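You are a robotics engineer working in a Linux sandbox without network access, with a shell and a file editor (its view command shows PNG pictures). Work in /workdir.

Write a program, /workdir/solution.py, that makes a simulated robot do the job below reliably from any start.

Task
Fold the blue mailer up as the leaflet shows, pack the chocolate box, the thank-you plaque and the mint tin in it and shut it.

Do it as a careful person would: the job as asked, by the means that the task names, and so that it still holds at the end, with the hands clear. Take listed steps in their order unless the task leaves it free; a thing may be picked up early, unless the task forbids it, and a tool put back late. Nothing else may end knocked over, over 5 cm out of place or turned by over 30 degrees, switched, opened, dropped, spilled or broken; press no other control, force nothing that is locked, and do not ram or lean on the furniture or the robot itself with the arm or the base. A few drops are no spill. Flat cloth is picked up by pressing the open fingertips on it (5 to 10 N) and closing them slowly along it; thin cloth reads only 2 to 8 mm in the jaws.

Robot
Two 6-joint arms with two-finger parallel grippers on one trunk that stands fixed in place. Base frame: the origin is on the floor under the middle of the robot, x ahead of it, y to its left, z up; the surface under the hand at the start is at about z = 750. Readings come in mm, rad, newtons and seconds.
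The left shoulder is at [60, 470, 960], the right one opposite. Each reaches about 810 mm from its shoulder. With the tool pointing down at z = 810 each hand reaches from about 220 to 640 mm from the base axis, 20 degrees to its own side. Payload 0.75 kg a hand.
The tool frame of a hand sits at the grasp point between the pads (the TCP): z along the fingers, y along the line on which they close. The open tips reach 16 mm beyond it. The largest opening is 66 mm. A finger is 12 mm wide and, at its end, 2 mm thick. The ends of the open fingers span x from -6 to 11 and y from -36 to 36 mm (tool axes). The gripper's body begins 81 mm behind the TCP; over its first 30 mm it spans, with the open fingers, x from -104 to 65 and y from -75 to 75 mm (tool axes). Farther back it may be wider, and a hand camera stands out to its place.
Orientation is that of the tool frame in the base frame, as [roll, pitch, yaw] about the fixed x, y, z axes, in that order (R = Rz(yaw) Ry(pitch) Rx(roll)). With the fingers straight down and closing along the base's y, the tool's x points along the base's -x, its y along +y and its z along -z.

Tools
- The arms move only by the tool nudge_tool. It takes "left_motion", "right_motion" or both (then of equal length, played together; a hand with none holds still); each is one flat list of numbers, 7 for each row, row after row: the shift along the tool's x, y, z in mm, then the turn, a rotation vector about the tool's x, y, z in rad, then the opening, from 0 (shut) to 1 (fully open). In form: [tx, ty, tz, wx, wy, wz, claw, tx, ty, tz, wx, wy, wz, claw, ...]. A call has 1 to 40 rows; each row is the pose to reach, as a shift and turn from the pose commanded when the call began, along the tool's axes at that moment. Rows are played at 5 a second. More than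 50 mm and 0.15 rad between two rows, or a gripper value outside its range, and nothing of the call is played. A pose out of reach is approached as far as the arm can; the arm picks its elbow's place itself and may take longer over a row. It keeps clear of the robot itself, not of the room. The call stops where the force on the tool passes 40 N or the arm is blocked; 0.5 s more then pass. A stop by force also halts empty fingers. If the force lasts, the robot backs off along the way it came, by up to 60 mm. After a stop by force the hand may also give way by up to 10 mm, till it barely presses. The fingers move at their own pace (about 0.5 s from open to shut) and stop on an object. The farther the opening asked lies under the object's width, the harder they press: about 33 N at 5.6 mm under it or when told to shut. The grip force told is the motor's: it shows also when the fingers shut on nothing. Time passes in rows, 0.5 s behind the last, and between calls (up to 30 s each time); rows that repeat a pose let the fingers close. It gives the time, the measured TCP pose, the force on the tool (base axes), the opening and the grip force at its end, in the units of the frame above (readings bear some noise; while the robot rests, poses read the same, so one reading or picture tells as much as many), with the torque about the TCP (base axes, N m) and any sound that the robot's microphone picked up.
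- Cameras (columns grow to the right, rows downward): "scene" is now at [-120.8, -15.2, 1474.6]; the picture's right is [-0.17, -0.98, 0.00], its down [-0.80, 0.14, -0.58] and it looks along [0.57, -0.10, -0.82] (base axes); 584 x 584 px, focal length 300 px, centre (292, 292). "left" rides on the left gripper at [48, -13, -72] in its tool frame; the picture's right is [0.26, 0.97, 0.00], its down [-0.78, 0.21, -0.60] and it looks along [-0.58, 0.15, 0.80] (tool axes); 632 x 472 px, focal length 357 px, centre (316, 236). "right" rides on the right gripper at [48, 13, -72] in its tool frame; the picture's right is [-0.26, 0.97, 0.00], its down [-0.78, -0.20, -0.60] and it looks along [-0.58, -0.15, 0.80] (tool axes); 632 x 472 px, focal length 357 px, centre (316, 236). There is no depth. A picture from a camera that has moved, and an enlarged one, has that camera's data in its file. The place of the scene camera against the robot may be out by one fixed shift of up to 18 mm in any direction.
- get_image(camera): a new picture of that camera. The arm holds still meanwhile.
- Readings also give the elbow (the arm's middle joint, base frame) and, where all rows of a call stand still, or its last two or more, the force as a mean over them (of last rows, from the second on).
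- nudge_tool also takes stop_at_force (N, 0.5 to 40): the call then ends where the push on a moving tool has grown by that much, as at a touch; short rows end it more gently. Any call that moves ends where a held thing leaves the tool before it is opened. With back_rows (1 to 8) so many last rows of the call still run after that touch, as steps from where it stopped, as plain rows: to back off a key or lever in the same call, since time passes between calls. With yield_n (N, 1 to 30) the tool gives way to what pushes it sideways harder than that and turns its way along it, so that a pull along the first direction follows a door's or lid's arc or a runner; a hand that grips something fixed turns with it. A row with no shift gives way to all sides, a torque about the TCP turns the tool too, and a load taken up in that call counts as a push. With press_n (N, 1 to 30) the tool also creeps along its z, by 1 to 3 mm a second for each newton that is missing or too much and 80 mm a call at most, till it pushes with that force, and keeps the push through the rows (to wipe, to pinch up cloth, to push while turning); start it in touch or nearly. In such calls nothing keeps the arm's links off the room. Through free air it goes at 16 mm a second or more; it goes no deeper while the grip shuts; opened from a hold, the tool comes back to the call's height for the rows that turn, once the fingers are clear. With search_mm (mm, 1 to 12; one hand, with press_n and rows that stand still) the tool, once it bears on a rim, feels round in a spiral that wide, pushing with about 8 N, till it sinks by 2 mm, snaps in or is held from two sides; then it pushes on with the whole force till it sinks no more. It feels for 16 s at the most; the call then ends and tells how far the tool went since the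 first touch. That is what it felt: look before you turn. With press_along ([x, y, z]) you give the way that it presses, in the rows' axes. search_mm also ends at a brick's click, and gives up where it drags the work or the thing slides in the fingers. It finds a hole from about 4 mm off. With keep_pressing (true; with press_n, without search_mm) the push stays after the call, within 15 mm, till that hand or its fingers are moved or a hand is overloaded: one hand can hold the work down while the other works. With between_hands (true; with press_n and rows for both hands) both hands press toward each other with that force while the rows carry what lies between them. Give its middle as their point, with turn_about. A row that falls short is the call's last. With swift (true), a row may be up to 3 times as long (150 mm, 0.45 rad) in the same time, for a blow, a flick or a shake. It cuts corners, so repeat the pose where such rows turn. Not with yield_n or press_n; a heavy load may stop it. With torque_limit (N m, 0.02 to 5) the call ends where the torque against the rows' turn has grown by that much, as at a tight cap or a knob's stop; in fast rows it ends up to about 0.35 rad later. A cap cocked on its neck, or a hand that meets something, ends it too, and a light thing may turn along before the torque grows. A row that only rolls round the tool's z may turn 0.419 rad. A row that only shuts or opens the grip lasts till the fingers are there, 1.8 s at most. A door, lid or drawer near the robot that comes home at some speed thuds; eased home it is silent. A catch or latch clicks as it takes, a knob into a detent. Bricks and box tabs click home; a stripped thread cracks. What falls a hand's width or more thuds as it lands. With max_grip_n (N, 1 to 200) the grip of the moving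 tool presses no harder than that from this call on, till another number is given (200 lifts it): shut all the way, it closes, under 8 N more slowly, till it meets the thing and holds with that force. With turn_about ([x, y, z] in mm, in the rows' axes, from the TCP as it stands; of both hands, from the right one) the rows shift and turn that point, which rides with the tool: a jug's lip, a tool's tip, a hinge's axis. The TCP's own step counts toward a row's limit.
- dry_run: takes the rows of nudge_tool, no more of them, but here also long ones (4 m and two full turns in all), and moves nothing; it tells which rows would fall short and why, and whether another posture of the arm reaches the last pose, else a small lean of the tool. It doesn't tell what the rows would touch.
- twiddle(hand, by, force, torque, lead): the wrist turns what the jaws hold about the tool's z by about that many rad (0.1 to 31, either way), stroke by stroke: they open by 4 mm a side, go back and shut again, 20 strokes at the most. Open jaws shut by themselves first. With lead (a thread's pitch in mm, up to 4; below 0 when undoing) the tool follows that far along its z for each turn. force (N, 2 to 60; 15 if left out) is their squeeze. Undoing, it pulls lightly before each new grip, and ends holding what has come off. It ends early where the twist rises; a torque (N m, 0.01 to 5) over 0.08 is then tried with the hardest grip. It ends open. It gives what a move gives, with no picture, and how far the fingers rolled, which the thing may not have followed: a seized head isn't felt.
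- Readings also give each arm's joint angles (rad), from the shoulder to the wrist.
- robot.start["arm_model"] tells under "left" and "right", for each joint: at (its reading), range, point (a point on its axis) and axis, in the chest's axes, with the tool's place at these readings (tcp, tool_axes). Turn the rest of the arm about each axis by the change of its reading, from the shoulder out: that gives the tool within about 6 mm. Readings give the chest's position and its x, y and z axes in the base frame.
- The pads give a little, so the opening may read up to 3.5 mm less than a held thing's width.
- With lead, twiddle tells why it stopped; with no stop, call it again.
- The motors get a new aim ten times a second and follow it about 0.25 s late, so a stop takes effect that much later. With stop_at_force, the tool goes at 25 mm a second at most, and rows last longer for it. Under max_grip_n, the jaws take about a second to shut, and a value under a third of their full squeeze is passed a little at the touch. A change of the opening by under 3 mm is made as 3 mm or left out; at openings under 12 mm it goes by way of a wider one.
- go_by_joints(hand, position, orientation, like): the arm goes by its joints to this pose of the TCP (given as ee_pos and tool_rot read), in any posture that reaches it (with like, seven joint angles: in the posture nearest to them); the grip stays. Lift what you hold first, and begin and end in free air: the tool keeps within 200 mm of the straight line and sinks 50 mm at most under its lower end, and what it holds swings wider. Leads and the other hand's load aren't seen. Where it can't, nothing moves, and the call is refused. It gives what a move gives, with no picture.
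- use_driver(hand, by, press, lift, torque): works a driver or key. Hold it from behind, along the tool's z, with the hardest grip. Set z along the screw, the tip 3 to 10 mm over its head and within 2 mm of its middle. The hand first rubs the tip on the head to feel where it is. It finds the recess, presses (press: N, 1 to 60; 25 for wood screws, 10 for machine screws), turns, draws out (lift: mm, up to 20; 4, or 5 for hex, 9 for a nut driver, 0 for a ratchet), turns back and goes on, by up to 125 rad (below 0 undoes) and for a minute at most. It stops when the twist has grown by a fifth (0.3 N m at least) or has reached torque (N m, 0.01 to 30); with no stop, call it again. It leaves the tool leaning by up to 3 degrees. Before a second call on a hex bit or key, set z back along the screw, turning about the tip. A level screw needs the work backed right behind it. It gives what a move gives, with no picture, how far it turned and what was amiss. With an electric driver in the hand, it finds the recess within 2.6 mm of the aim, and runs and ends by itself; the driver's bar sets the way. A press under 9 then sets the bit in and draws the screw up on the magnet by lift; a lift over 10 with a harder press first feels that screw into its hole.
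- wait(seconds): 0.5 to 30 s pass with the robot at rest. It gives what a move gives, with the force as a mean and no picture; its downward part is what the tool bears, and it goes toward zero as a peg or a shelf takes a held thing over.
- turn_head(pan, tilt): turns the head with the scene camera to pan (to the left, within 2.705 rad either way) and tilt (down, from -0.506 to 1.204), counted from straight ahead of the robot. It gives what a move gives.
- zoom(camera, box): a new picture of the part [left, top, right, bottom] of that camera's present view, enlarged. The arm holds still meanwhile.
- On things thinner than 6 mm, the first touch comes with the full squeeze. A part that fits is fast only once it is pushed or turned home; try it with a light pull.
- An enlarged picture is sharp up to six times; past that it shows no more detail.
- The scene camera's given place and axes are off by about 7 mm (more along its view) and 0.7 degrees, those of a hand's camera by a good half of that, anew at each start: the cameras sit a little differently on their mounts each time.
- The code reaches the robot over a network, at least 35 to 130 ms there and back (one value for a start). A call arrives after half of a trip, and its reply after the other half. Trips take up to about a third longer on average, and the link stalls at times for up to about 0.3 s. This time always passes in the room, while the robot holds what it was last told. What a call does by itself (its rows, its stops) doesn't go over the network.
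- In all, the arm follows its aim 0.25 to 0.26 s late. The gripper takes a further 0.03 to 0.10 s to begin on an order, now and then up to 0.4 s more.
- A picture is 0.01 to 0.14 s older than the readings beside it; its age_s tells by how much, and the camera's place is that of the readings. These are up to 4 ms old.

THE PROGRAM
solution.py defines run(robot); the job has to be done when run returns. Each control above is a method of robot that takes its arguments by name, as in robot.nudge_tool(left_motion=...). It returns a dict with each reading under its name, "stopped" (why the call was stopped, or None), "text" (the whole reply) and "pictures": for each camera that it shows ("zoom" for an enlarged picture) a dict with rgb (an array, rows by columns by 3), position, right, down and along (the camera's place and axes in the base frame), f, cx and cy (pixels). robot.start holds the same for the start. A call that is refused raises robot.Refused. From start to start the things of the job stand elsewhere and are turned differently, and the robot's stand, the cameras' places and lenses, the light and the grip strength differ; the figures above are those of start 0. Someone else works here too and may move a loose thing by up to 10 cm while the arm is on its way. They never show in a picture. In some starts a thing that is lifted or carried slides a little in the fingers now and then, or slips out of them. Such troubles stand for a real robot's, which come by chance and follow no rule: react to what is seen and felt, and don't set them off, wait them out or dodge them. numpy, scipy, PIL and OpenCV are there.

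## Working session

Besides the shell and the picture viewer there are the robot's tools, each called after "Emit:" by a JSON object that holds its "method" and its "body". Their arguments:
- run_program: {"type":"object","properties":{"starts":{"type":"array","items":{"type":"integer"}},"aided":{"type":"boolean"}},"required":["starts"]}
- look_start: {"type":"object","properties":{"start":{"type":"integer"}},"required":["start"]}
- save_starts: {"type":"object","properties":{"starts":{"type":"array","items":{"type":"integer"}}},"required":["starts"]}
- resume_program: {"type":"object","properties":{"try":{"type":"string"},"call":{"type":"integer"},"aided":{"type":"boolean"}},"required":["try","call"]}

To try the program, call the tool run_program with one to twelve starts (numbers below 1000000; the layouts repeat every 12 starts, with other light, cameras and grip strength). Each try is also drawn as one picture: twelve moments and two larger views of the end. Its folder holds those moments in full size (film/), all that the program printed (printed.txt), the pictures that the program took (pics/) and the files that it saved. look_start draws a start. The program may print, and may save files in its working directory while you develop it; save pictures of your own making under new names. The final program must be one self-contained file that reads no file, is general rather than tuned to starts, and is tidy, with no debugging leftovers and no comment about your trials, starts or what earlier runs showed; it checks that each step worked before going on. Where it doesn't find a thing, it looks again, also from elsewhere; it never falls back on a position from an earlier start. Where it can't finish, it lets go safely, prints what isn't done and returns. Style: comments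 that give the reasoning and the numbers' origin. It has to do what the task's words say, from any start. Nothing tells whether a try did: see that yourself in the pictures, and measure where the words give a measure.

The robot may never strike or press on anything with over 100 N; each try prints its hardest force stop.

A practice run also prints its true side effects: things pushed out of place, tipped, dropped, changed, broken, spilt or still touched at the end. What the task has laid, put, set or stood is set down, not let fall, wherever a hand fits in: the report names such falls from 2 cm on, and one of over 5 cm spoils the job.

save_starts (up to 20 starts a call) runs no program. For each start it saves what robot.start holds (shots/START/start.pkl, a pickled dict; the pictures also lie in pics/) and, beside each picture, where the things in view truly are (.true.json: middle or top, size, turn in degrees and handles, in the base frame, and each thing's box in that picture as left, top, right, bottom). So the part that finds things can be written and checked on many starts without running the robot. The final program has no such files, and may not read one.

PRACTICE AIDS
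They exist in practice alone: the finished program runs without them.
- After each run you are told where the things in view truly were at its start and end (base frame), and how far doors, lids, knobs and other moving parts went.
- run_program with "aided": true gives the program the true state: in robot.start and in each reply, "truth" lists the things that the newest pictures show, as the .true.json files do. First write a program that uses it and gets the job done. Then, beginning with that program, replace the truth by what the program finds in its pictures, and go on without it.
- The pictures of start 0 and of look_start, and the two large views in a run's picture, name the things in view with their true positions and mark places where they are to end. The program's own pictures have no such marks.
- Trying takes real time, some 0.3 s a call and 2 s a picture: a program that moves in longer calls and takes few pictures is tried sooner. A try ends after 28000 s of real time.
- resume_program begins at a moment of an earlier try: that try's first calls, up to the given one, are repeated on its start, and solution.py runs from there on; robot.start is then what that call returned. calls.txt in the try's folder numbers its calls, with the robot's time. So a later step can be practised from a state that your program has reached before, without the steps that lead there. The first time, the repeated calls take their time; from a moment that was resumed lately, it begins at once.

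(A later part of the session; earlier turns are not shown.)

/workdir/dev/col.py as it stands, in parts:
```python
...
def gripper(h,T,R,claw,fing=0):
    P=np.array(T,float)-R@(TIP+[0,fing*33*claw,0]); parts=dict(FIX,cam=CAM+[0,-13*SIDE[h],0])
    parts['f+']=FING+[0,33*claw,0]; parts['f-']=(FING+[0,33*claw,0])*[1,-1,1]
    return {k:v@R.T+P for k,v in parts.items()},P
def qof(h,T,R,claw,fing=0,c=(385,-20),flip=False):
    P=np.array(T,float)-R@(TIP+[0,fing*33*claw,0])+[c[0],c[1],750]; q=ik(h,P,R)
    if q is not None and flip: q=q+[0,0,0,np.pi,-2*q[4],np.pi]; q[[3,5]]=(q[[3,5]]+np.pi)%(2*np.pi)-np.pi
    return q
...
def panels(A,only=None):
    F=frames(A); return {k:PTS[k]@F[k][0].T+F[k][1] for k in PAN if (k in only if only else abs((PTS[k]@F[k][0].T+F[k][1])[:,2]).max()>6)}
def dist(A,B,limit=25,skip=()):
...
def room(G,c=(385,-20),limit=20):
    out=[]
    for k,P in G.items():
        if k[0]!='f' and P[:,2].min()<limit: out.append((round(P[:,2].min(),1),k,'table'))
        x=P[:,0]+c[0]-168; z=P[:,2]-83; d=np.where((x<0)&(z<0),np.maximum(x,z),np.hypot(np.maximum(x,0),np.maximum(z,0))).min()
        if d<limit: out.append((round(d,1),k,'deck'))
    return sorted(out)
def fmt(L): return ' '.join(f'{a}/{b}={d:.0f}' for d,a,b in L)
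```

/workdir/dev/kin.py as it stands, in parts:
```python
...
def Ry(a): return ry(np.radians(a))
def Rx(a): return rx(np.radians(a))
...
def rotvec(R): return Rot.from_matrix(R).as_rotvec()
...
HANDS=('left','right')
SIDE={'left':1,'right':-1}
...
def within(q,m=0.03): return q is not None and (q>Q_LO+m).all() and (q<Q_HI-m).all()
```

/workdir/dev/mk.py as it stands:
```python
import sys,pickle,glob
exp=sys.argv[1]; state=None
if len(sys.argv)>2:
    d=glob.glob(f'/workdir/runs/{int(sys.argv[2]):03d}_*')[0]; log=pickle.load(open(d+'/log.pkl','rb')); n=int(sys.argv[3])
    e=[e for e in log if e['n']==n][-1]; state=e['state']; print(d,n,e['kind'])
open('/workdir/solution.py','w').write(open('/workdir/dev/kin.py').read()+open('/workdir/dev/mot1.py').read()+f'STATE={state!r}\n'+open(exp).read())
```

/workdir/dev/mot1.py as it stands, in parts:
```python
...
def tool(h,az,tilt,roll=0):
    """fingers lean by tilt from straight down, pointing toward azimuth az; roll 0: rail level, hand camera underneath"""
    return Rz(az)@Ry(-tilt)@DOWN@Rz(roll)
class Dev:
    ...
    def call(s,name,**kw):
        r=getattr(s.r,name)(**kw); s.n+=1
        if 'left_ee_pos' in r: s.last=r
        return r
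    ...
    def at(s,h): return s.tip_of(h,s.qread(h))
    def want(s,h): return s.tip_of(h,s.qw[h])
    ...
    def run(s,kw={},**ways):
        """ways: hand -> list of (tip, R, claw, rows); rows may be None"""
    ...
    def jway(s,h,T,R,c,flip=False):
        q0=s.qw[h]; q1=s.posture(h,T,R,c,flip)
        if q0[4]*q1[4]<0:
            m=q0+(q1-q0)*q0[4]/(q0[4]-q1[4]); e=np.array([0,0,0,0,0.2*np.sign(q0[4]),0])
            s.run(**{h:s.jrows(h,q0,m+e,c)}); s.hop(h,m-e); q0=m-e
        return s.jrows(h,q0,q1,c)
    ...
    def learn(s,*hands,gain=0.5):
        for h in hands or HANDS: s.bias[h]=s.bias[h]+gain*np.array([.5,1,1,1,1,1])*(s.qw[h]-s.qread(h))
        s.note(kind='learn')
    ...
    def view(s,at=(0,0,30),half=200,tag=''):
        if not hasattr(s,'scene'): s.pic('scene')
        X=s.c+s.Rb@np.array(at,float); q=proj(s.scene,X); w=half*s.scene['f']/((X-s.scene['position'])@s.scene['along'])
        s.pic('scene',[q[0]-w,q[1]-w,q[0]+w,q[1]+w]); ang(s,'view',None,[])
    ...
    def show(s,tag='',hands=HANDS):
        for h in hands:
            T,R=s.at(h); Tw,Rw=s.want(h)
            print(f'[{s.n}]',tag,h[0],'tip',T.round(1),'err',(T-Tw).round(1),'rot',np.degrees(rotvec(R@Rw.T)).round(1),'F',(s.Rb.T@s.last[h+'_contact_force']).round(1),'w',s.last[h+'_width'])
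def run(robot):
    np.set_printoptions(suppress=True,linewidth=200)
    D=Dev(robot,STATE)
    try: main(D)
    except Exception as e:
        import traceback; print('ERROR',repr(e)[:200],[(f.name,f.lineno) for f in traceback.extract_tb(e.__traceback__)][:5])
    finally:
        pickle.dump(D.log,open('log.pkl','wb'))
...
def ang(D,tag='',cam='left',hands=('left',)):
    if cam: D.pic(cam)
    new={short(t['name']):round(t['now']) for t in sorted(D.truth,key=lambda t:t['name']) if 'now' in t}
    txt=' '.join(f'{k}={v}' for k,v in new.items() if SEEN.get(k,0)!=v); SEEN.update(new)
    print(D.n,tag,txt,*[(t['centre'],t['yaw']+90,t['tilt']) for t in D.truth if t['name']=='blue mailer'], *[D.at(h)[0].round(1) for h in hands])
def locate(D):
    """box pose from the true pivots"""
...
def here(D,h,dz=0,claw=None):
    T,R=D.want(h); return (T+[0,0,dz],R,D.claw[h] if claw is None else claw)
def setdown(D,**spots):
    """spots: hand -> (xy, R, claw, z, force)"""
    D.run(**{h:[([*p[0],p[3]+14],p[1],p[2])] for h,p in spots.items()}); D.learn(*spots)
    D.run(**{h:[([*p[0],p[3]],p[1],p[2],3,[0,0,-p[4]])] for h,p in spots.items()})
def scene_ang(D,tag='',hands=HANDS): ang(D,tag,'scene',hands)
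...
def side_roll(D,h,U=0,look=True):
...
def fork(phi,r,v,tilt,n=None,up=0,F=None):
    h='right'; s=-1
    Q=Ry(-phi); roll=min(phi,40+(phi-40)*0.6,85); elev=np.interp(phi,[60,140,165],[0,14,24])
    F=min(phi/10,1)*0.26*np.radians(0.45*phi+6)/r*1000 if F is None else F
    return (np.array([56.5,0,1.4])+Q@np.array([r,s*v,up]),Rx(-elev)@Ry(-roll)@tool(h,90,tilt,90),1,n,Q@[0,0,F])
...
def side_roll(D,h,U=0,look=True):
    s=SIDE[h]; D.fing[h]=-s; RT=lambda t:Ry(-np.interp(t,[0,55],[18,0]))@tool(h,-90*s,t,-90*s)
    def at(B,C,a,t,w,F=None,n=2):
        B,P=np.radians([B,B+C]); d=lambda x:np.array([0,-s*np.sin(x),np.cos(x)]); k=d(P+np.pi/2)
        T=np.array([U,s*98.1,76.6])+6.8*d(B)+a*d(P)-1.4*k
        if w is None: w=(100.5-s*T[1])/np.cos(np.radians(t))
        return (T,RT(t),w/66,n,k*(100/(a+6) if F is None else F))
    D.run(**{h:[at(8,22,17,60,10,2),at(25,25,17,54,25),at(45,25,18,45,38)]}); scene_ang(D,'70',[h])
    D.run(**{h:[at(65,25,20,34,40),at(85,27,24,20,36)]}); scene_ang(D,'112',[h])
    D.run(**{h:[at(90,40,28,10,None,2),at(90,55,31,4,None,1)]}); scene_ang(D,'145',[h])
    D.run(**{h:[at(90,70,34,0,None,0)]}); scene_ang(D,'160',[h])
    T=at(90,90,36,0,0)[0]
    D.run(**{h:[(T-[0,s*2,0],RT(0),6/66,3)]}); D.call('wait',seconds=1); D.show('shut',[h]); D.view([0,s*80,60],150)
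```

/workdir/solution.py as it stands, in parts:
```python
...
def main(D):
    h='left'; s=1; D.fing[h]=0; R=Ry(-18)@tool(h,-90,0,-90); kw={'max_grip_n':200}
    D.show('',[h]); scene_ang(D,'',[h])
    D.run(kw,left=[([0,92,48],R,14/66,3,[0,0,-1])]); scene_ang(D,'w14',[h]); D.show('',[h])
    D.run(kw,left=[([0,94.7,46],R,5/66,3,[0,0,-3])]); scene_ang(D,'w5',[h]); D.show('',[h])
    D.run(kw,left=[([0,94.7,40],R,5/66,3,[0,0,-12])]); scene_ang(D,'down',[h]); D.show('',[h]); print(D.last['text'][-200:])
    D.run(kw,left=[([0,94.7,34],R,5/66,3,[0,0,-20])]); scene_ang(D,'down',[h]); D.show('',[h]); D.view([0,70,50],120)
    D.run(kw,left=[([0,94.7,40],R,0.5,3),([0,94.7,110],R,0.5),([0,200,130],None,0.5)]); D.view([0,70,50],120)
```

```bash
cd /workdir; python3 - <<'E'
s=open('dev/mot1.py').read()
a=s.rindex("    D.run(**{h:[at(8,22,17,60,10,2)")
s=s[:a]+'''    kw={'max_grip_n':200}
    D.run(**{h:[at(5,24,9,50,4,1.5),at(12,33,8,38,20,6),at(30,35,8,30,26,9)]}); scene_ang(D,'30',[h])
    D.run(**{h:[at(55,35,8,22,28,8),at(80,35,9,14,28,8),at(95,35,11,8,28,8)]}); scene_ang(D,'95',[h])
    D.run(kw,**{h:[at(92,38,20,5,32,4),at(92,48,28,2,32,3)]}); scene_ang(D,'140',[h])
    D.fing[h]=0
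    D.run(kw,**{h:[([U,s*92,47],RT(0),18/66,2,[0,0,-1]),([U,s*94.7,44],RT(0),5/66,3,[0,0,-4])]}); scene_ang(D,'shut',[h]); D.show('',[h])
    D.run(kw,**{h:[([U,s*94.7,38],RT(0),5/66,3,[0,0,-14])]}); D.view([0,s*70,50],120)
'''
open('dev/mot1.py','w').write(s)
E
cat > /tmp/e.py <<'E'
def main(D):
    side_roll(D,'left')
    D.run({'max_grip_n':200},left=[([0,94.7,40],None,0.5,3),([0,94.7,110],None,0.5),([0,200,130],None,0.5)]); D.view([0,70,50],120)
E
python3 dev/mk.py /tmp/e.py 38 122
```

```text
/workdir/runs/038_start2 122 pic
```

Emit:
{"method": "resume_program", "body": {"try": "038_start2", "call": 122, "aided": true}}

```text
start 2: the program ran to its end; ended at 337 s after 12 calls; force stops 0; side effects: gift box is still touched; picture: runs/040_start2/film.png
truly, at the start (base frame, mm): blue mailer middle [346.0, -65.0, 751.0], turned -74.0 degrees; chocolate box middle [434.0, 375.0, 758.0], turned -63.0 degrees; blue mailer inside top [350.0, -64.0, 753.0], turned -74.0 degrees; thank-you plaque middle [287.0, -351.0, 758.0], turned -83.0 degrees; mint tin middle [449.0, -361.0, 758.0], turned -79.0 degrees; blue mailer left outer wall middle [309.0, 66.0, 751.0], turned to -0.0 degrees (shut 90.0, open 0.0); blue mailer left back ear middle [402.0, 76.0, 751.0], turned to 0.0 degrees (shut 90.0, open 0.0); blue mailer right inner wall middle [405.0, -274.0, 751.0], turned to 0.0 degrees (shut 90.0, open 0.0); blue mailer left wall top middle [297.0, 105.0, 751.0], turned to 0.0 degrees (shut 90.0, open 0.0); blue mailer back wall middle [436.0, -39.0, 751.0], turned to -0.0 degrees (shut 90.0, open 0.0); blue mailer right wall top middle [394.0, -235.0, 751.0], turned to 0.0 degrees (shut 90.0, open 0.0); blue mailer left inner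 wall middle [286.0, 144.0, 751.0], turned to 0.0 degrees (shut 90.0, open 0.0); blue mailer left front ear middle [224.0, 25.0, 751.0], turned to -0.0 degrees (shut 90.0, open 0.0); blue mailer left lid wing middle [493.0, 96.0, 751.0], turned to 0.0 degrees (shut 90.0, open 0.0); blue mailer front wall middle [256.0, -91.0, 751.0], turned to -0.0 degrees (shut 90.0, open 0.0); blue mailer right outer wall middle [383.0, -196.0, 751.0], turned to -0.0 degrees (shut 90.0, open 0.0)
truly, at the end (base frame, mm): blue mailer middle [398.0, -29.0, 751.0], turned -88.0 degrees; chocolate box middle [434.0, 375.0, 758.0], turned -63.0 degrees; blue mailer inside top [402.0, -29.0, 753.0], turned -88.0 degrees; thank-you plaque middle [287.0, -351.0, 758.0], turned -83.0 degrees; mint tin middle [449.0, -361.0, 758.0], turned -79.0 degrees; blue mailer front wall middle [339.0, -32.0, 789.0], turned to 86.0 degrees (shut 90.0, open 0.0); blue mailer right outer wall middle [404.0, -165.0, 751.0], turned to 0.0 degrees (shut 90.0, open 0.0); blue mailer right front ear middle [339.0, -151.0, 787.0], turned to -12.4 degrees (shut 90.0, open 0.0); blue mailer left wall top middle [392.0, 117.0, 813.0], turned to 26.8 degrees (shut 90.0, open 0.0); blue mailer back wall middle [461.0, -26.0, 789.0], turned to 79.7 degrees (shut 90.0, open 0.0); blue mailer right back ear middle [469.0, -146.0, 787.0], turned to -5.2 degrees (shut 90.0, open 0.0); blue mailer left inner wall middle [393.0, 87.0, 837.0], turned to 68.4 degrees (shut 90.0, open 0.0); blue mailer right wall top middle [406.0, -206.0, 752.0], turned to 0.1 degrees (shut 90.0, open 0.0); blue mailer left lid wing middle [492.0, 90.0, 871.0], turned to 1.2 degrees (shut 90.0, open 0.0); blue mailer left outer wall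 middle [393.0, 93.0, 781.0], turned to 50.7 degrees (shut 90.0, open 0.0); blue mailer left front ear middle [360.0, 64.0, 789.0], turned to 89.6 degrees (shut 90.0, open 0.0)
truly, parts that move: blue mailer left outer wall turns from 90 (shut) to 0 (open) degrees: -0 at the start, -0.1 to 91.4 on the way, 50.7 at the end; blue mailer left back ear turns from 90 (shut) to 0 (open) degrees: 0 at the start, 0 to 113.7 on the way, 90 at the end; blue mailer right inner wall turns from 90 (shut) to 0 (open) degrees: 0 at the start, -0.1 to 0 on the way, -0.1 at the end; blue mailer left wall top turns from 90 (shut) to 0 (open) degrees: 0 at the start, -3.6 to 57.7 on the way, 26.8 at the end; blue mailer back wall turns from 90 (shut) to 0 (open) degrees: -0 at the start, -0 to 81.2 on the way, 79.7 at the end; blue mailer right wall top turns from 90 (shut) to 0 (open) degrees: 0 at the start, 0 to 0.1 on the way, 0.1 at the end; blue mailer left inner wall turns from 90 (shut) to 0 (open) degrees: 0 at the start, 0 to 127.8 on the way, 68.4 at the end; blue mailer left front ear turns from 90 (shut) to 0 (open) degrees: -0 at the start, -0 to 119.2 on the way, 89.6 at the end
124 30 bw=79 fw=87 lbe=100 lfe=95 liw=47 lwing=1 low=90 lwt=19 rbe=-5 rfe=-12 ([398.0, -30.0, 751.0], 2.0, 0) [-3.4 84.7 89.9]
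126 95 bw=80 lbe=111 liw=62 low=89 lwt=49 ([398.0, -30.0, 751.0], 2.0, 0) [-3.2 81.1 78.5]
128 140 bw=81 lbe=114 lfe=119 liw=77 low=91 lwt=38 ([398.0, -30.0, 751.0], 2.0, 0) [ 4.  67.6 71.5]
130 shut bw=80 fw=86 lbe=98 lfe=104 liw=128 lwt=-4 ([398.0, -30.0, 751.0], 2.0, 0) [ 4.8 86.2 69.3]
[130]  l tip [ 4.8 86.2 69.3] err [ 4.8 -8.5 25.3] rot [-1.9 -1.7 -0.3] F [-0.9 -2.  33.5] w 23.2
132 view lbe=90 lfe=90 liw=122 low=90 lwt=58 ([398.0, -29.0, 751.0], 2.0, 0)
134 view liw=68 low=51 lwt=27 ([398.0, -29.0, 751.0], 2.0, 0)
```

```bash
cd /workdir; cat >> dev/mot1.py <<'E'
def lidgrip(th,psi,c,F=0,n=2,d=25,v=-74,elev=25,off=0):
    T=np.array([56.5,v,1.4])+Ry(-th)@[74.9,0,0]+Ry(-psi)@[d,0,-off]
    return (T,Rx(-elev)@Ry(-psi)@tool('right',90,90,90),c,n,[0,0,-F])
E
cat > /tmp/s2.py <<'E'
exec(open('/workdir/dev/col.py').read())
def lidgrip(th,psi,d=25,v=-74,elev=25):
    return np.array([56.5,v,1.4])+Ry(-th)@[74.9,0,0]+Ry(-psi)@[d,0,0],Rx(-elev)@Ry(-psi)@tool('right',90,90,90)
for HP,RH in (((-35,25),tool('left',-45,36,90)),((-44,25),tool('left',-45,40,90)),((-44,40),tool('left',-35,40,90))):
  GL,_=gripper('left',[*HP,3],RH,0); print(HP,room(GL),qof('left',[*HP,3],RH,0).round(2))
  for th,psi in ((110,105),(120,105),(135,100),(147,97),(157,95)):
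    T,R=lidgrip(th,psi); G,_=gripper('right',T,R,0.04); e=np.interp(th,[135,152,160],[0,-46,-75])
    P=panels(dict(bw=th,lid=psi-th,lbe=e,rbe=e),only=('bw','lid','tf','lbe','rbe','lwing'))
    print(th,psi,qof('right',T,R,0).round(2),fmt(room(G)),'|',fmt(dist(G,{k:P[k] for k in('rbe','bw')},15)),'|',fmt(dist(GL,P,15)[:3]),'|',fmt(dist(GL,G,30)[:2]))
E
python3 /tmp/s2.py
```

```text
(-35, 25) [] [-1.09  0.68  1.77  1.1   0.2   0.24]
110 105 [ 0.48  0.57  1.92  1.67  0.94 -2.68]  |  |  | 
120 105 [ 0.5   0.57  1.97  1.71  0.94 -2.73]  |  |  | 
135 100 [ 0.51  0.58  2.01  1.77  0.94 -2.71]  |  | rail/lid=10 | 
147 97 [ 0.52  0.6   2.03  1.81  0.94 -2.72]  |  | rail/lid=2 rail/tf=14 | 
157 95 [ 0.53  0.63  2.05  1.85  0.95 -2.73]  | f-/rbe=5 | rail/lid=1 rail/tf=5 f+/lid=15 | 
(-44, 25) [] [-1.12  0.67  1.83  1.72  0.21 -0.41]
110 105 [ 0.48  0.57  1.92  1.67  0.94 -2.68]  |  |  | 
120 105 [ 0.5   0.57  1.97  1.71  0.94 -2.73]  |  |  | 
135 100 [ 0.51  0.58  2.01  1.77  0.94 -2.71]  |  |  | 
147 97 [ 0.52  0.6   2.03  1.81  0.94 -2.72]  |  |  | 
157 95 [ 0.53  0.63  2.05  1.85  0.95 -2.73]  | f-/rbe=5 | rail/lid=12 | 
(-44, 40) [] [-1.15  0.66  1.85  1.55  0.34 -0.41]
110 105 [ 0.48  0.57  1.92  1.67  0.94 -2.68]  |  |  | 
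120 105 [ 0.5   0.57  1.97  1.71  0.94 -2.73]  |  |  | 
135 100 [ 0.51  0.58  2.01  1.77  0.94 -2.71]  |  |  | 
147 97 [ 0.52  0.6   2.03  1.81  0.94 -2.72]  |  |  | 
157 95 [ 0.53  0.63  2.05  1.85  0.95 -2.73]  | f-/rbe=5 | rail/lid=14 | 
```

```bash
cd /workdir; cat >> dev/mot1.py <<'E'
def back_wall(D):
    h='right'; s=-1; kw={'max_grip_n':200}
    RH=tool('left',-35,38,90); HP=[-43,35]
    D.run(left=[here(D,'left',45),([*HP,45],None,0)],right=[([150,s*170,30],None,1),fork(0,92,150,55,up=20)])
    D.run(left=D.jway('left',[*HP,35],RH,0)); D.learn()
    D.run(left=[([*HP,15],RH,0)],right=[fork(0,92,148,55,up=9)]); D.learn()
    D.run(left=[([*HP,3],RH,0,3,[0,0,-18])],right=[fork(0,92,146,55,2,up=1.5),fork(0,92,95,55,6,up=1.5)])
    def open_at(a,F=None,v=-74):
        T,R,c,n,_=lidgrip(a,min(a,105),1,d=21,v=v,off=1.4); return (T,R,1,2,Ry(-a)@[0,0,2.5 if F is None else F])
    D.run(right=[fork(8,92,93,58,2),fork(16,92,91,65,2),fork(25,92,88,72,2),fork(35,92,84,80,2)]+[fork(a,93,80,82,2) for a in (45,55,65)]+[open_at(a) for a in (80,92,105)]); scene_ang(D,'open')
    D.fing[h]=-1
    T,R,c,n,_=lidgrip(105,105,0,d=23,off=1.4)
    D.run(kw,right=[(T,R,0,5,Ry(-105)@[0,0,2.5])]); D.fing[h]=0; scene_ang(D,'pinched'); D.show('',[h])
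    G=lambda th,psi,F,Fh:lidgrip(th,psi,0,d=23)[:4]+([-Fh,0,-F],)
    D.run(kw,right=[G(120,105,3,2),G(135,100,5,1),G(146,97,9,0)]); scene_ang(D,'146')
    D.run(kw,right=[G(156,95,12,0)]); D.call('wait',seconds=8); D.show(); D.view([0,-20,60],220)
    D.run(kw,right=[G(146,95,5,0),G(135,92,2,0),G(120,85,1,0.5),G(105,75,0,0.5),G(88,60,0,0)]); scene_ang(D,'back')
    T,R=D.want(h)
    D.run(kw,right=[(T,R,0.6,3),(T+R@[0,0,-110],R,0.6)]); locate(D)
E
cat > /tmp/e.py <<'E'
def main(D):
    D.fing={'left':0,'right':-1}; D.bias={h:np.zeros(6) for h in HANDS}; locate(D)
    back_wall(D)
E
python3 dev/mk.py /tmp/e.py 17 30
```

```text
/workdir/runs/017_start2 30 pic
```

Emit:
{"method": "resume_program", "body": {"try": "017_start2", "call": 30, "aided": true}}

```text
start 2: the program ran to its end; ended at 69 s after 18 calls; force stops 0; side effects: gift box is still touched; picture: runs/041_start2/film.png
truly, at the start (base frame, mm): blue mailer middle [346.0, -65.0, 751.0], turned -74.0 degrees; chocolate box middle [434.0, 375.0, 758.0], turned -63.0 degrees; blue mailer inside top [350.0, -64.0, 753.0], turned -74.0 degrees; thank-you plaque middle [287.0, -351.0, 758.0], turned -83.0 degrees; mint tin middle [449.0, -361.0, 758.0], turned -79.0 degrees; blue mailer left outer wall middle [309.0, 66.0, 751.0], turned to -0.0 degrees (shut 90.0, open 0.0); blue mailer left back ear middle [402.0, 76.0, 751.0], turned to 0.0 degrees (shut 90.0, open 0.0); blue mailer right inner wall middle [405.0, -274.0, 751.0], turned to 0.0 degrees (shut 90.0, open 0.0); blue mailer left wall top middle [297.0, 105.0, 751.0], turned to 0.0 degrees (shut 90.0, open 0.0); blue mailer back wall middle [436.0, -39.0, 751.0], turned to -0.0 degrees (shut 90.0, open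 0.0); blue mailer right wall top middle [394.0, -235.0, 751.0], turned to 0.0 degrees (shut 90.0, open 0.0); blue mailer left inner wall middle [286.0, 144.0, 751.0], turned to 0.0 degrees (shut 90.0, open 0.0); blue mailer left front ear middle [224.0, 25.0, 751.0], turned to -0.0 degrees (shut 90.0, open 0.0); blue mailer left lid wing middle [493.0, 96.0, 751.0], turned to 0.0 degrees (shut 90.0, open 0.0); blue mailer front wall middle [256.0, -91.0, 751.0], turned to -0.0 degrees (shut 90.0, open 0.0); blue mailer right outer wall middle [383.0, -196.0, 751.0], turned to -0.0 degrees (shut 90.0, open 0.0)
truly, at the end (base frame, mm): blue mailer middle [390.0, -23.0, 751.0], turned -86.0 degrees; chocolate box middle [434.0, 375.0, 758.0], turned -63.0 degrees; blue mailer inside top [394.0, -22.0, 753.0], turned -86.0 degrees; thank-you plaque middle [287.0, -351.0, 758.0], turned -83.0 degrees; mint tin middle [449.0, -361.0, 758.0], turned -79.0 degrees; blue mailer front wall middle [297.0, -30.0, 752.0], turned to 1.1 degrees (shut 90.0, open 0.0); blue mailer right lid wing middle [480.0, -130.0, 875.0], turned to 10.4 degrees (shut 90.0, open 0.0); blue mailer left front ear middle [289.0, 90.0, 752.0], turned to 0.1 degrees (shut 90.0, open 0.0); blue mailer left outer wall middle [380.0, 113.0, 752.0], turned to 0.0 degrees (shut 90.0, open 0.0); blue mailer back wall middle [447.0, -18.0, 789.0], turned to 90.2 degrees (shut 90.0, open 0.0); blue mailer right back ear middle [473.0, -130.0, 788.0], turned to -43.1 degrees (shut 90.0, open 0.0); blue mailer left back ear middle [455.0, 96.0, 788.0], turned to -43.1 degrees (shut 90.0, open 0.0); blue mailer left wall top middle [377.0, 154.0, 752.0], turned to 0.4 degrees (shut 90.0, open 0.0); blue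 mailer right front ear middle [307.0, -150.0, 752.0], turned to 0.0 degrees (shut 90.0, open 0.0); blue mailer right wall top middle [404.0, -199.0, 752.0], turned to 0.4 degrees (shut 90.0, open 0.0); blue mailer right inner wall middle [407.0, -239.0, 752.0], turned to -0.0 degrees (shut 90.0, open 0.0)
truly, parts that move: blue mailer left outer wall turns from 90 (shut) to 0 (open) degrees: -0 at the start, -0 to 0.4 on the way, 0 at the end; blue mailer left back ear turns from 90 (shut) to 0 (open) degrees: 0 at the start, -77 to 0.1 on the way, -43.1 at the end; blue mailer right inner wall turns from 90 (shut) to 0 (open) degrees: 0 at the start, 0 to 0 on the way, -0 at the end; blue mailer left wall top turns from 90 (shut) to 0 (open) degrees: 0 at the start, 0 to 0.4 on the way, 0.4 at the end; blue mailer back wall turns from 90 (shut) to 0 (open) degrees: -0 at the start, -0.1 to 161 on the way, 90.2 at the end; blue mailer right wall top turns from 90 (shut) to 0 (open) degrees: 0 at the start, 0 to 0.4 on the way, 0.4 at the end; blue mailer left inner wall turns from 90 (shut) to 0 (open) degrees: 0 at the start, 0 to 0 on the way, -0 at the end; blue mailer left front ear turns from 90 (shut) to 0 (open) degrees: -0 at the start, -0 to 0.1 on the way, 0.1 at the end
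31 box [389.1 -23.6] 2.3 rwing=19
37 open bw=110 fw=1 lid=1 rwing=15 ([390.0, -22.0, 751.0], 4.0, 0) [-42.7  36.3   3. ] [ 28.5 -75.6  90.5]
39 pinched bw=106 lid=0 rwing=0 ([390.0, -22.0, 751.0], 4.0, 0) [-42.4  36.4   2.9] [ 31.7 -76.5  98.6]
[39]  r tip [ 31.7 -76.5  98.6] err [-0.8 -2.5  2.2] rot [-0.6 -0.3  0.6] F [-5.5 -6.3  5.4] w 2.5
41 146 bw=144 lbe=-19 lid=-42 rbe=-19 rwing=2 ([390.0, -22.0, 751.0], 4.0, 0) [-42.2  36.4   2.8] [ -6.  -78.   70.8]
[43]  l tip [-42.3  36.    2.8] err [ 0.7  1.  -0.2] rot [-0.8  1.3  1.9] F [-3.4  6.8 24.6] w 0.0
[43]  r tip [-14.3 -78.8  51.3] err [-0.4 -4.8 -3.5] rot [-2.2 -2.   1.2] F [ 3.8  1.8 16.7] w 2.2
44 view bw=161 lbe=-77 lid=-63 rbe=-77 rwing=4 ([390.0, -22.0, 751.0], 4.0, 0)
46 back bw=92 lbe=-43 lid=-32 rbe=-43 rwing=13 ([390.0, -22.0, 751.0], 4.0, 0) [-42.3  36.    2.9] [ 72.  -75.7  98.6]
48 box [390.4 -22.7] 4.5 bw=90 fw=1 lbe=-43 rbe=-43 rwing=10
```

```bash
cd /workdir; cat > /tmp/s1.py <<'E'
exec(open('/workdir/dev/col.py').read())
import itertools
RF=lambda lean,t=12:Rx(lean)@tool('right',0,t,-90)
def sweep(V,lean1):
    P=[];G=[]
    for a in list(range(0,151,10)):
        e=np.interp(a,[135,152,160],[0,-46,-75])
        P+=list(panels(dict(fw=a,lfe=e,rfe=e),only=('fw','lfe','rfe')).values()) if a>10 else []
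        r=np.radians(a); T=np.array([-56.5-60*np.cos(r),V,1.4+60*np.sin(r)])
        g,_=gripper('right',T,RF(np.interp(a,[50,100],[8,lean1])),np.interp(a,[90,130],[1,0.35]),1); G.append(g)
    return np.concatenate(P),G
back=panels(dict(bw=88,lid=-31,lbe=-35,rbe=-35,rwing=10),only=('bw','lid','tf','lbe','rbe','lwing','rwing'))
tb=cKDTree(np.concatenate(list(back.values())))
for V,lean in ((55,25),(65,30)):
    P,G=sweep(V,lean); tp=cKDTree(P); tg=cKDTree(np.concatenate([v[::3] for g in G for v in g.values()]))
    print('V',V,'right vs back',fmt(dist(G[-1],back,30)[:3]),qof('right',[-5,V,31],RF(lean),.35,1).round(2),qof('right',[-138,V,1],RF(8),1,1).round(2))
    res=[]
    for u,v,az,t,roll in itertools.product((28,33,38),(70,84),(-90,-75,-60),(22,30,38),(-90,90,-70)):
        R=tool('left',az,t,roll); q=qof('left',[u,v,3],R,0)
        if not within(q,0.1) or q[4]<0.3: continue
        g,_=gripper('left',[u,v,3],R,0); X=np.concatenate([x[::2] for x in g.values()])
        d=[tb.query(X,distance_upper_bound=40)[0].min(),tp.query(X,distance_upper_bound=40)[0].min(),tg.query(X,distance_upper_bound=40)[0].min()]
        res.append((min(d[0],d[1],d[2]/2),u,v,az,t,roll,np.round(d,0),q.round(2)))
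    res.sort(key=lambda r:-r[0])
    for r in res[:6]: print('  ',*r[1:])
E
time python3 /tmp/s1.py
```

```text
V 55 right vs back rail/lid=21 f-/lid=28 f-/bw=28 [ 0.97  0.77  1.35  0.12  0.54 -0.64] [ 1.22  0.8   1.34 -0.21  0.81 -0.21]
   33 84 -75 38 -90 [ 6.  6. 23.] [-0.7   0.69  1.76 -1.26  0.38  0.16]
   33 84 -90 38 90 [ 7.  6. 10.] [-0.66  0.73  1.67 -1.09  0.58 -2.91]
   38 84 -75 38 -90 [ 3. 10. 25.] [-0.7   0.7   1.74 -1.23  0.39  0.14]
   38 84 -90 38 90 [ 3. 11. 14.] [-0.65  0.74  1.65 -1.07  0.59 -2.92]
   28 84 -90 38 90 [11.  2.  7.] [-0.66  0.72  1.69 -1.1   0.57 -2.89]
   28 84 -90 38 -90 [ 2.  6. 24.] [-0.65  0.74  1.66 -1.08  0.59  0.23]
V 65 right vs back rail/lid=18 f-/bw=28 f-/lid=28 [ 0.96  0.77  1.39  0.26  0.45 -0.75] [ 1.23  0.82  1.28 -0.2   0.84 -0.21]
   33 84 -75 38 -90 [ 6.  6. 17.] [-0.7   0.69  1.76 -1.26  0.38  0.16]
   33 84 -90 38 90 [7. 6. 7.] [-0.66  0.73  1.67 -1.09  0.58 -2.91]
   38 84 -75 38 -90 [ 3. 10. 19.] [-0.7   0.7   1.74 -1.23  0.39  0.14]
   38 84 -90 38 90 [ 3. 11. 12.] [-0.65  0.74  1.65 -1.07  0.59 -2.92]
   28 84 -90 38 -90 [ 2.  6. 18.] [-0.65  0.74  1.66 -1.08  0.59  0.23]
   28 84 -75 38 -90 [ 7.  1. 15.] [-0.71  0.68  1.77 -1.28  0.37  0.18]
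real	0m7.388s
user	0m7.413s
sys	0m0.097s
```

```bash
cd /workdir; cat > /tmp/s3.py <<'E'
exec(open('/workdir/dev/col.py').read())
import itertools
P=panels(dict(bw=88,lid=-31,fw=88),only=('lid','lwing'))
for tilt,z,v,az in itertools.product((62,67,72),(26,31,36),(70,),(-90,-80)):
    R=tool('left',az,tilt); out=[]
    for n,vv,c in ((24,v+12,.7),(12,v,.4),(3,v,.1)):
        G,_=gripper('left',[56.5-n,vv,z],R,c,-1); out+=dist(G,P,25)[:1]
    print(tilt,z,v,az,fmt(sorted(out)[:1]),'cam z',G['cam'][:,2].min().round(),qof('left',[53,v,z],R,.1,-1,flip=True).round(2))
E
python3 /tmp/s3.py
```

```text
62 26 70 -90 f+/lwing=2 cam z 19.0 [-0.55  0.83  1.65  1.47 -0.86 -0.76]
62 26 70 -80 f+/lwing=1 cam z 19.0 [-0.59  0.78  1.77  1.2  -0.75 -0.62]
62 31 70 -90 f+/lwing=1 cam z 24.0 [-0.55  0.82  1.65  1.48 -0.86 -0.77]
62 31 70 -80 f+/lwing=0 cam z 24.0 [-0.59  0.77  1.78  1.2  -0.75 -0.63]
62 36 70 -90 f+/lwing=0 cam z 29.0 [-0.55  0.81  1.66  1.49 -0.86 -0.79]
62 36 70 -80 f+/lwing=0 cam z 29.0 [-0.59  0.76  1.78  1.21 -0.75 -0.65]
67 26 70 -90 f+/lwing=5 cam z 10.0 [-0.53  0.87  1.65  1.38 -0.94 -0.67]
67 26 70 -80 f+/lwing=6 cam z 10.0 [-0.58  0.82  1.78  1.1  -0.85 -0.52]
67 31 70 -90 f+/lwing=1 cam z 15.0 [-0.53  0.86  1.66  1.39 -0.94 -0.68]
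67 31 70 -80 f+/lwing=2 cam z 15.0 [-0.58  0.81  1.79  1.11 -0.85 -0.53]
67 36 70 -90 f+/lwing=1 cam z 20.0 [-0.53  0.84  1.66  1.39 -0.94 -0.69]
67 36 70 -80 f+/lwing=0 cam z 20.0 [-0.58  0.79  1.79  1.12 -0.84 -0.54]
72 26 70 -90 bracket/lwing=9 cam z 1.0 [-0.52  0.91  1.65  1.31 -1.03 -0.59]
72 26 70 -80 f+/lwing=12 cam z 1.0 [-0.56  0.86  1.78  1.04 -0.96 -0.45]
72 31 70 -90 f+/lwing=7 cam z 6.0 [-0.52  0.9   1.65  1.31 -1.03 -0.6 ]
72 31 70 -80 f+/lwing=8 cam z 6.0 [-0.56  0.85  1.79  1.04 -0.95 -0.45]
72 36 70 -90 f+/lwing=2 cam z 11.0 [-0.52  0.88  1.66  1.32 -1.02 -0.61]
72 36 70 -80 f+/lwing=4 cam z 11.0 [-0.56  0.83  1.79  1.05 -0.95 -0.46]
```

```bash
cd /workdir; cat >> dev/mot1.py <<'E'
def front_wall(D,V=60,top=150):
    h='right'
    RH=tool('left',-75,38,-90); HP=[34,84]
    D.run(left=[here(D,'left',50),([-50,120,70],None,0)],right=[([100,-230,130],None,1)])
    D.fing[h]=1; RF=lambda lean,t=12:Rx(lean)@tool(h,0,t,-90)
    D.run(left=D.jway('left',[-10,110,45],RH,0),right=D.jway(h,[-120,-130,90],RF(8),1))
    D.run(right=[([-138,V,40],RF(8),1)],left=[([*HP,30],RH,0)]); D.learn()
    setdown(D,left=(HP,RH,0,3,19),right=((-138,V),RF(8),1,0.6,1))
    def arc(a,r,Fr=0,Ft=0,n=1,off=0.4):
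        lean=np.interp(a,[50,100],[8,28]); c=np.interp(a,[90,130],[1,0.35])
        a=np.radians(a); e=np.array([-np.cos(a),0,np.sin(a)]); t=np.array([np.sin(a),0,np.cos(a)])
        return (np.array([-56.5,V,1.4])+r*e-off*t,RF(lean),c,n,-Fr*e+Ft*t)
    Ft=lambda a,r:0.26*np.radians(min(a,0.45*a+6))/r*1000
    D.run(right=[arc(0,74,5,-1,4)],left=[([*HP,3],RH,0,4,[-3,0,-19])])
    D.run(right=[arc(a,74,5,1+Ft(a,74)) for a in (3,6,9,12,16,20,25,30,35,40,45,50)]); ang(D,'up',h,HANDS)
    D.run(right=[arc(48,90,n=2),arc(10,84,n=3),arc(10,60,n=2)]+[arc(a,60,0,Ft(a,60),2 if a<50 else 1,off=1.4) for a in range(20,131,10)])
    D.run(right=[arc(a,60,0,Ft(a,60),1,1.4) for a in np.linspace(136,top,3)]); D.call('wait',seconds=7); D.show(); scene_ang(D)
    D.run(right=[arc(a,60,0,max(0,(a-88)/13),1,1.4) for a in range(140,59,-10)]+[([-95,V,110],None,1),([-95,-150,110],None,1)],left=[([*HP,3],RH,0,9,[0,0,-16])]); scene_ang(D)
    D.run(left=[here(D,'left',30),([0,110,110],None,0)]); locate(D)
def aside(D,h,R,c,flip=False):
    s=SIDE[h]; T,_=D.want(h); D.fing[h]=0; T,_=D.want(h)
    way=[([*T[:2],max(T[2],100)],None,D.claw[h])] if abs(T[1])<150 else []
    D.run(**{h:way+[([-20,s*200,130],None,D.claw[h])]})
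    D.run(**{h:D.jway(h,[-20,s*200,130],R,c,flip)})
def brace(D,h,v):
    s=SIDE[h]; R=tool(h,-90*s,0,180)
    if np.linalg.norm(rotvec(R.T@D.want(h)[1]))>0.3: aside(D,h,R,56/66)
    else: D.run(**{h:[here(D,h,15)]})
    D.fing[h]=0
    if D.want(h)[0][2]>90: D.run(**{h:[([-25,s*v,100],R,0.3),([-8,s*v,60],R,0.3)]})
    D.run(**{h:[([0,s*v,17],R,56/66)]}); D.learn(h)
    D.run(**{h:[([0,s*v,3],R,56/66,3,[0,0,-18])]})
def unbrace(D,h):
    T,R=D.want(h); D.run(**{h:[(T+[0,0,12],R,0.3,3),([-10,T[1],60],R,0.3),([-25,T[1],100],R,0.3)]})
def ear(D,h,end,z=27,tilt=67,wait=3):
    s=SIDE[h]; R=tool(h,-90*s,tilt); D.fing[h]=-end*s; kw={'max_grip_n':200}
    P=lambda n,v,dz=0:[end*(56.5-n),s*v,z+dz]
    F=lambda n,v:[-end*n,-s*v,0]
    D.run(**{h:[([D.want(h)[0][0],s*180,z+25],R,0),(P(-55,180,15),R,0),(P(-55,165),R,0)]}); D.learn(h,gain=0.8)
    D.run(**{h:[(P(-54,122),R,0),(P(-36,123),R,0,2,F(0.5,0)),(P(-18,129),R,0,2,F(1,-0.3)),(P(0,131),R,0,2,F(1,0)),(P(16,126),R,0.3,2,F(1,0.5)),
       (P(24,112),R,0.7,2,F(0.5,1.5)),(P(26,95),R,0.85,2,F(0,2)),(P(24,80),R,0.85,2,F(0,2)),(P(18,70),R,0.6,2,F(0,2)),(P(12,68),R,0.4,2,F(0,1))]}); scene_ang(D,'peg',[h])
    D.run(kw,**{h:[(P(4,68),R,0.07,3)]}); D.call('wait',seconds=wait); D.show('pinch',[h]); scene_ang(D,'',[])
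    D.run(kw,**{h:[(P(30,70),R,0.8,3),(P(46,80),R,1,2),(P(48,180),R,1)]}); scene_ang(D,'ear',[h])
E
cat > /tmp/e.py <<'E'
def main(D):
    front_wall(D)
    for h,o in (('left','right'),('right','left')):
        s=SIDE[h]
        aside(D,h,tool(h,-90*s,67),0,True); brace(D,o,10); D.show('brace',[o]); scene_ang(D)
        for end in (-1,1): ear(D,h,end)
        if h=='left': unbrace(D,o)
    locate(D); D.view([0,0,50],220)
E
python3 dev/mk.py /tmp/e.py 41 48
```

```text
/workdir/runs/041_start2 48 locate
```

Emit:
{"method": "resume_program", "body": {"try": "041_start2", "call": 48, "aided": true}}

```text
start 2: the program ran to its end; ended at 153 s after 43 calls; force stops 1, the hardest at 40 N; side effects: none; picture: runs/042_start2/film.png
truly, at the start (base frame, mm): blue mailer middle [346.0, -65.0, 751.0], turned -74.0 degrees; chocolate box middle [434.0, 375.0, 758.0], turned -63.0 degrees; blue mailer inside top [350.0, -64.0, 753.0], turned -74.0 degrees; thank-you plaque middle [287.0, -351.0, 758.0], turned -83.0 degrees; mint tin middle [449.0, -361.0, 758.0], turned -79.0 degrees; blue mailer left outer wall middle [309.0, 66.0, 751.0], turned to -0.0 degrees (shut 90.0, open 0.0); blue mailer left back ear middle [402.0, 76.0, 751.0], turned to 0.0 degrees (shut 90.0, open 0.0); blue mailer right inner wall middle [405.0, -274.0, 751.0], turned to 0.0 degrees (shut 90.0, open 0.0); blue mailer left wall top middle [297.0, 105.0, 751.0], turned to 0.0 degrees (shut 90.0, open 0.0); blue mailer back wall middle [436.0, -39.0, 751.0], turned to -0.0 degrees (shut 90.0, open 0.0); blue mailer right wall top middle [394.0, -235.0, 751.0], turned to 0.0 degrees (shut 90.0, open 0.0); blue mailer left inner wall middle [286.0, 144.0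, 751.0], turned to 0.0 degrees (shut 90.0, open 0.0); blue mailer left front ear middle [224.0, 25.0, 751.0], turned to -0.0 degrees (shut 90.0, open 0.0); blue mailer left lid wing middle [493.0, 96.0, 751.0], turned to 0.0 degrees (shut 90.0, open 0.0); blue mailer front wall middle [256.0, -91.0, 751.0], turned to -0.0 degrees (shut 90.0, open 0.0); blue mailer right outer wall middle [383.0, -196.0, 751.0], turned to -0.0 degrees (shut 90.0, open 0.0)
truly, at the end (base frame, mm): blue mailer middle [394.0, -19.0, 751.0], turned -84.0 degrees; chocolate box middle [434.0, 375.0, 758.0], turned -63.0 degrees; blue mailer inside top [398.0, -18.0, 753.0], turned -84.0 degrees; thank-you plaque middle [287.0, -351.0, 758.0], turned -83.0 degrees; mint tin middle [449.0, -361.0, 758.0], turned -79.0 degrees; blue mailer left wall top middle [376.0, 157.0, 752.0], turned to 0.2 degrees (shut 90.0, open 0.0); blue mailer left inner wall middle [372.0, 197.0, 752.0], turned to -0.0 degrees (shut 90.0, open 0.0); blue mailer front wall middle [336.0, -25.0, 789.0], turned to 86.9 degrees (shut 90.0, open 0.0); blue mailer back wall middle [454.0, -12.0, 789.0], turned to 84.2 degrees (shut 90.0, open 0.0); blue mailer left outer wall middle [380.0, 117.0, 752.0], turned to 0.1 degrees (shut 90.0, open 0.0); blue mailer left back ear middle [420.0, 75.0, 790.0], turned to 99.0 degrees (shut 90.0, open 0.0); blue mailer left front ear middle [351.0, 68.0, 789.0], turned to 99.1 degrees (shut 90.0, open 0.0); blue mailer right outer wall middle [409.0, -154.0, 752.0], turned to 0.0 degrees (shut 90.0, open 0.0); blue mailer right front ear middle [336.0, -143.0, 787.0], turned to -28.8 degrees (shut 90.0, open 0.0); blue mailer left lid wing middle [482.0, 106.0, 867.0],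 turned to 0.3 degrees (shut 90.0, open 0.0); blue mailer lid middle [494.0, -8.0, 867.0], turned to -35.7 degrees (shut 90.0, open 0.0)
truly, parts that move: blue mailer left outer wall turns from 90 (shut) to 0 (open) degrees: -0 at the start, -0 to 0.4 on the way, 0.1 at the end; blue mailer left back ear turns from 90 (shut) to 0 (open) degrees: 0 at the start, -77 to 172 on the way, 99 at the end; blue mailer right inner wall turns from 90 (shut) to 0 (open) degrees: 0 at the start, 0 to 0 on the way, -0 at the end; blue mailer left wall top turns from 90 (shut) to 0 (open) degrees: 0 at the start, 0 to 0.4 on the way, 0.2 at the end; blue mailer back wall turns from 90 (shut) to 0 (open) degrees: -0 at the start, -0.1 to 161 on the way, 84.2 at the end; blue mailer right wall top turns from 90 (shut) to 0 (open) degrees: 0 at the start, 0 to 0.4 on the way, 0.2 at the end; blue mailer left inner wall turns from 90 (shut) to 0 (open) degrees: 0 at the start, 0 to 0 on the way, -0 at the end; blue mailer left front ear turns from 90 (shut) to 0 (open) degrees: -0 at the start, -54.8 to 172 on the way, 99.1 at the end
56 up bw=89 fw=65 lbe=-43 lid=-32 ([390.0, -21.0, 751.0], 5.0, 0) [33.5 85.4  2.8] [-85.4  52.4  55.6]
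[59]  l tip [33.9 84.9  2.8] err [-0.1  0.9 -0.2] rot [ 1.2 -1.3 -1.6] F [-1.1  6.1 24.8] w 0.0
[59]  r tip [ 5.8 55.6 35. ] err [11.  -4.4  2.4] rot [ 0.  -1.4 -0.4] F [-6.  -4.   7.6] w 22.9
60  fw=154 lfe=-55 rbe=-43 rfe=-55 rwing=10 ([391.0, -21.0, 751.0], 5.0, 0) [33.9 84.9  2.8] [ 5.8 55.6 35. ]
62  bw=88 fw=91 lfe=-29 rfe=-29 ([392.0, -22.0, 751.0], 5.0, 0) [34.7 84.   3.2] [ -96.3 -147.3  112.4]
64 box [390.7 -20.1] 5.6 bw=88 lbe=-43 lfe=-29 lid=-32 rfe=-29
67 hop left 1.2 [ 0.1  0.2  0.4  1.1  0.7 -1. ]
[73] brace r tip [  1.2 -14.3   2.9] err [ 1.2 -4.3 -0.1] rot [-0.9 -0.1  0.3] F [ 0.2  0.9 27.1] w 56.4
74  bw=84 fw=90 ([391.0, -20.0, 751.0], 6.0, 0) [-23.3 201.9 126.4] [  1.2 -14.3   2.9]
77 peg fw=78 lfe=149 ([391.0, -20.0, 751.0], 6.0, 0) [-42.9  68.8  25.6]
[79] pinch l tip [-52.9  68.1  24.3] err [-0.4  0.1 -2.7] rot [ 0.2  0.3 -0.4] F [-5.   5.1  5.3] w 6.2
80  fw=89 lfe=172 ([391.0, -20.0, 751.0], 6.0, 0)
82 ear fw=87 lfe=99 ([391.0, -20.0, 751.0], 6.0, 0) [-10.  179.5  25.4]
85 peg bw=82 lbe=152 ([391.0, -20.0, 751.0], 6.0, 0) [41.5 66.3 25.7]
[87] pinch l tip [52.7 67.1 25.1] err [ 0.2 -0.9 -1.9] rot [-0.3  0.4  0.5] F [ 8.3 -7.2 -6.3] w 6.2
88  bw=87 lbe=172 lid=-38 ([391.0, -20.0, 751.0], 6.0, 0)
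90 ear bw=85 lbe=99 lid=-37 ([391.0, -20.0, 751.0], 6.0, 0) [  7.6 181.1  25.1]
STOPPED stopped in row 2 (right hand): the force on the tool passed its limit at 40 N (the readings are from after the stop); the commanded pose is now the measured one
ERROR RuntimeError('stopped') [('run', 191), ('main', 398), ('unbrace', 381), ('run', 139)]
```

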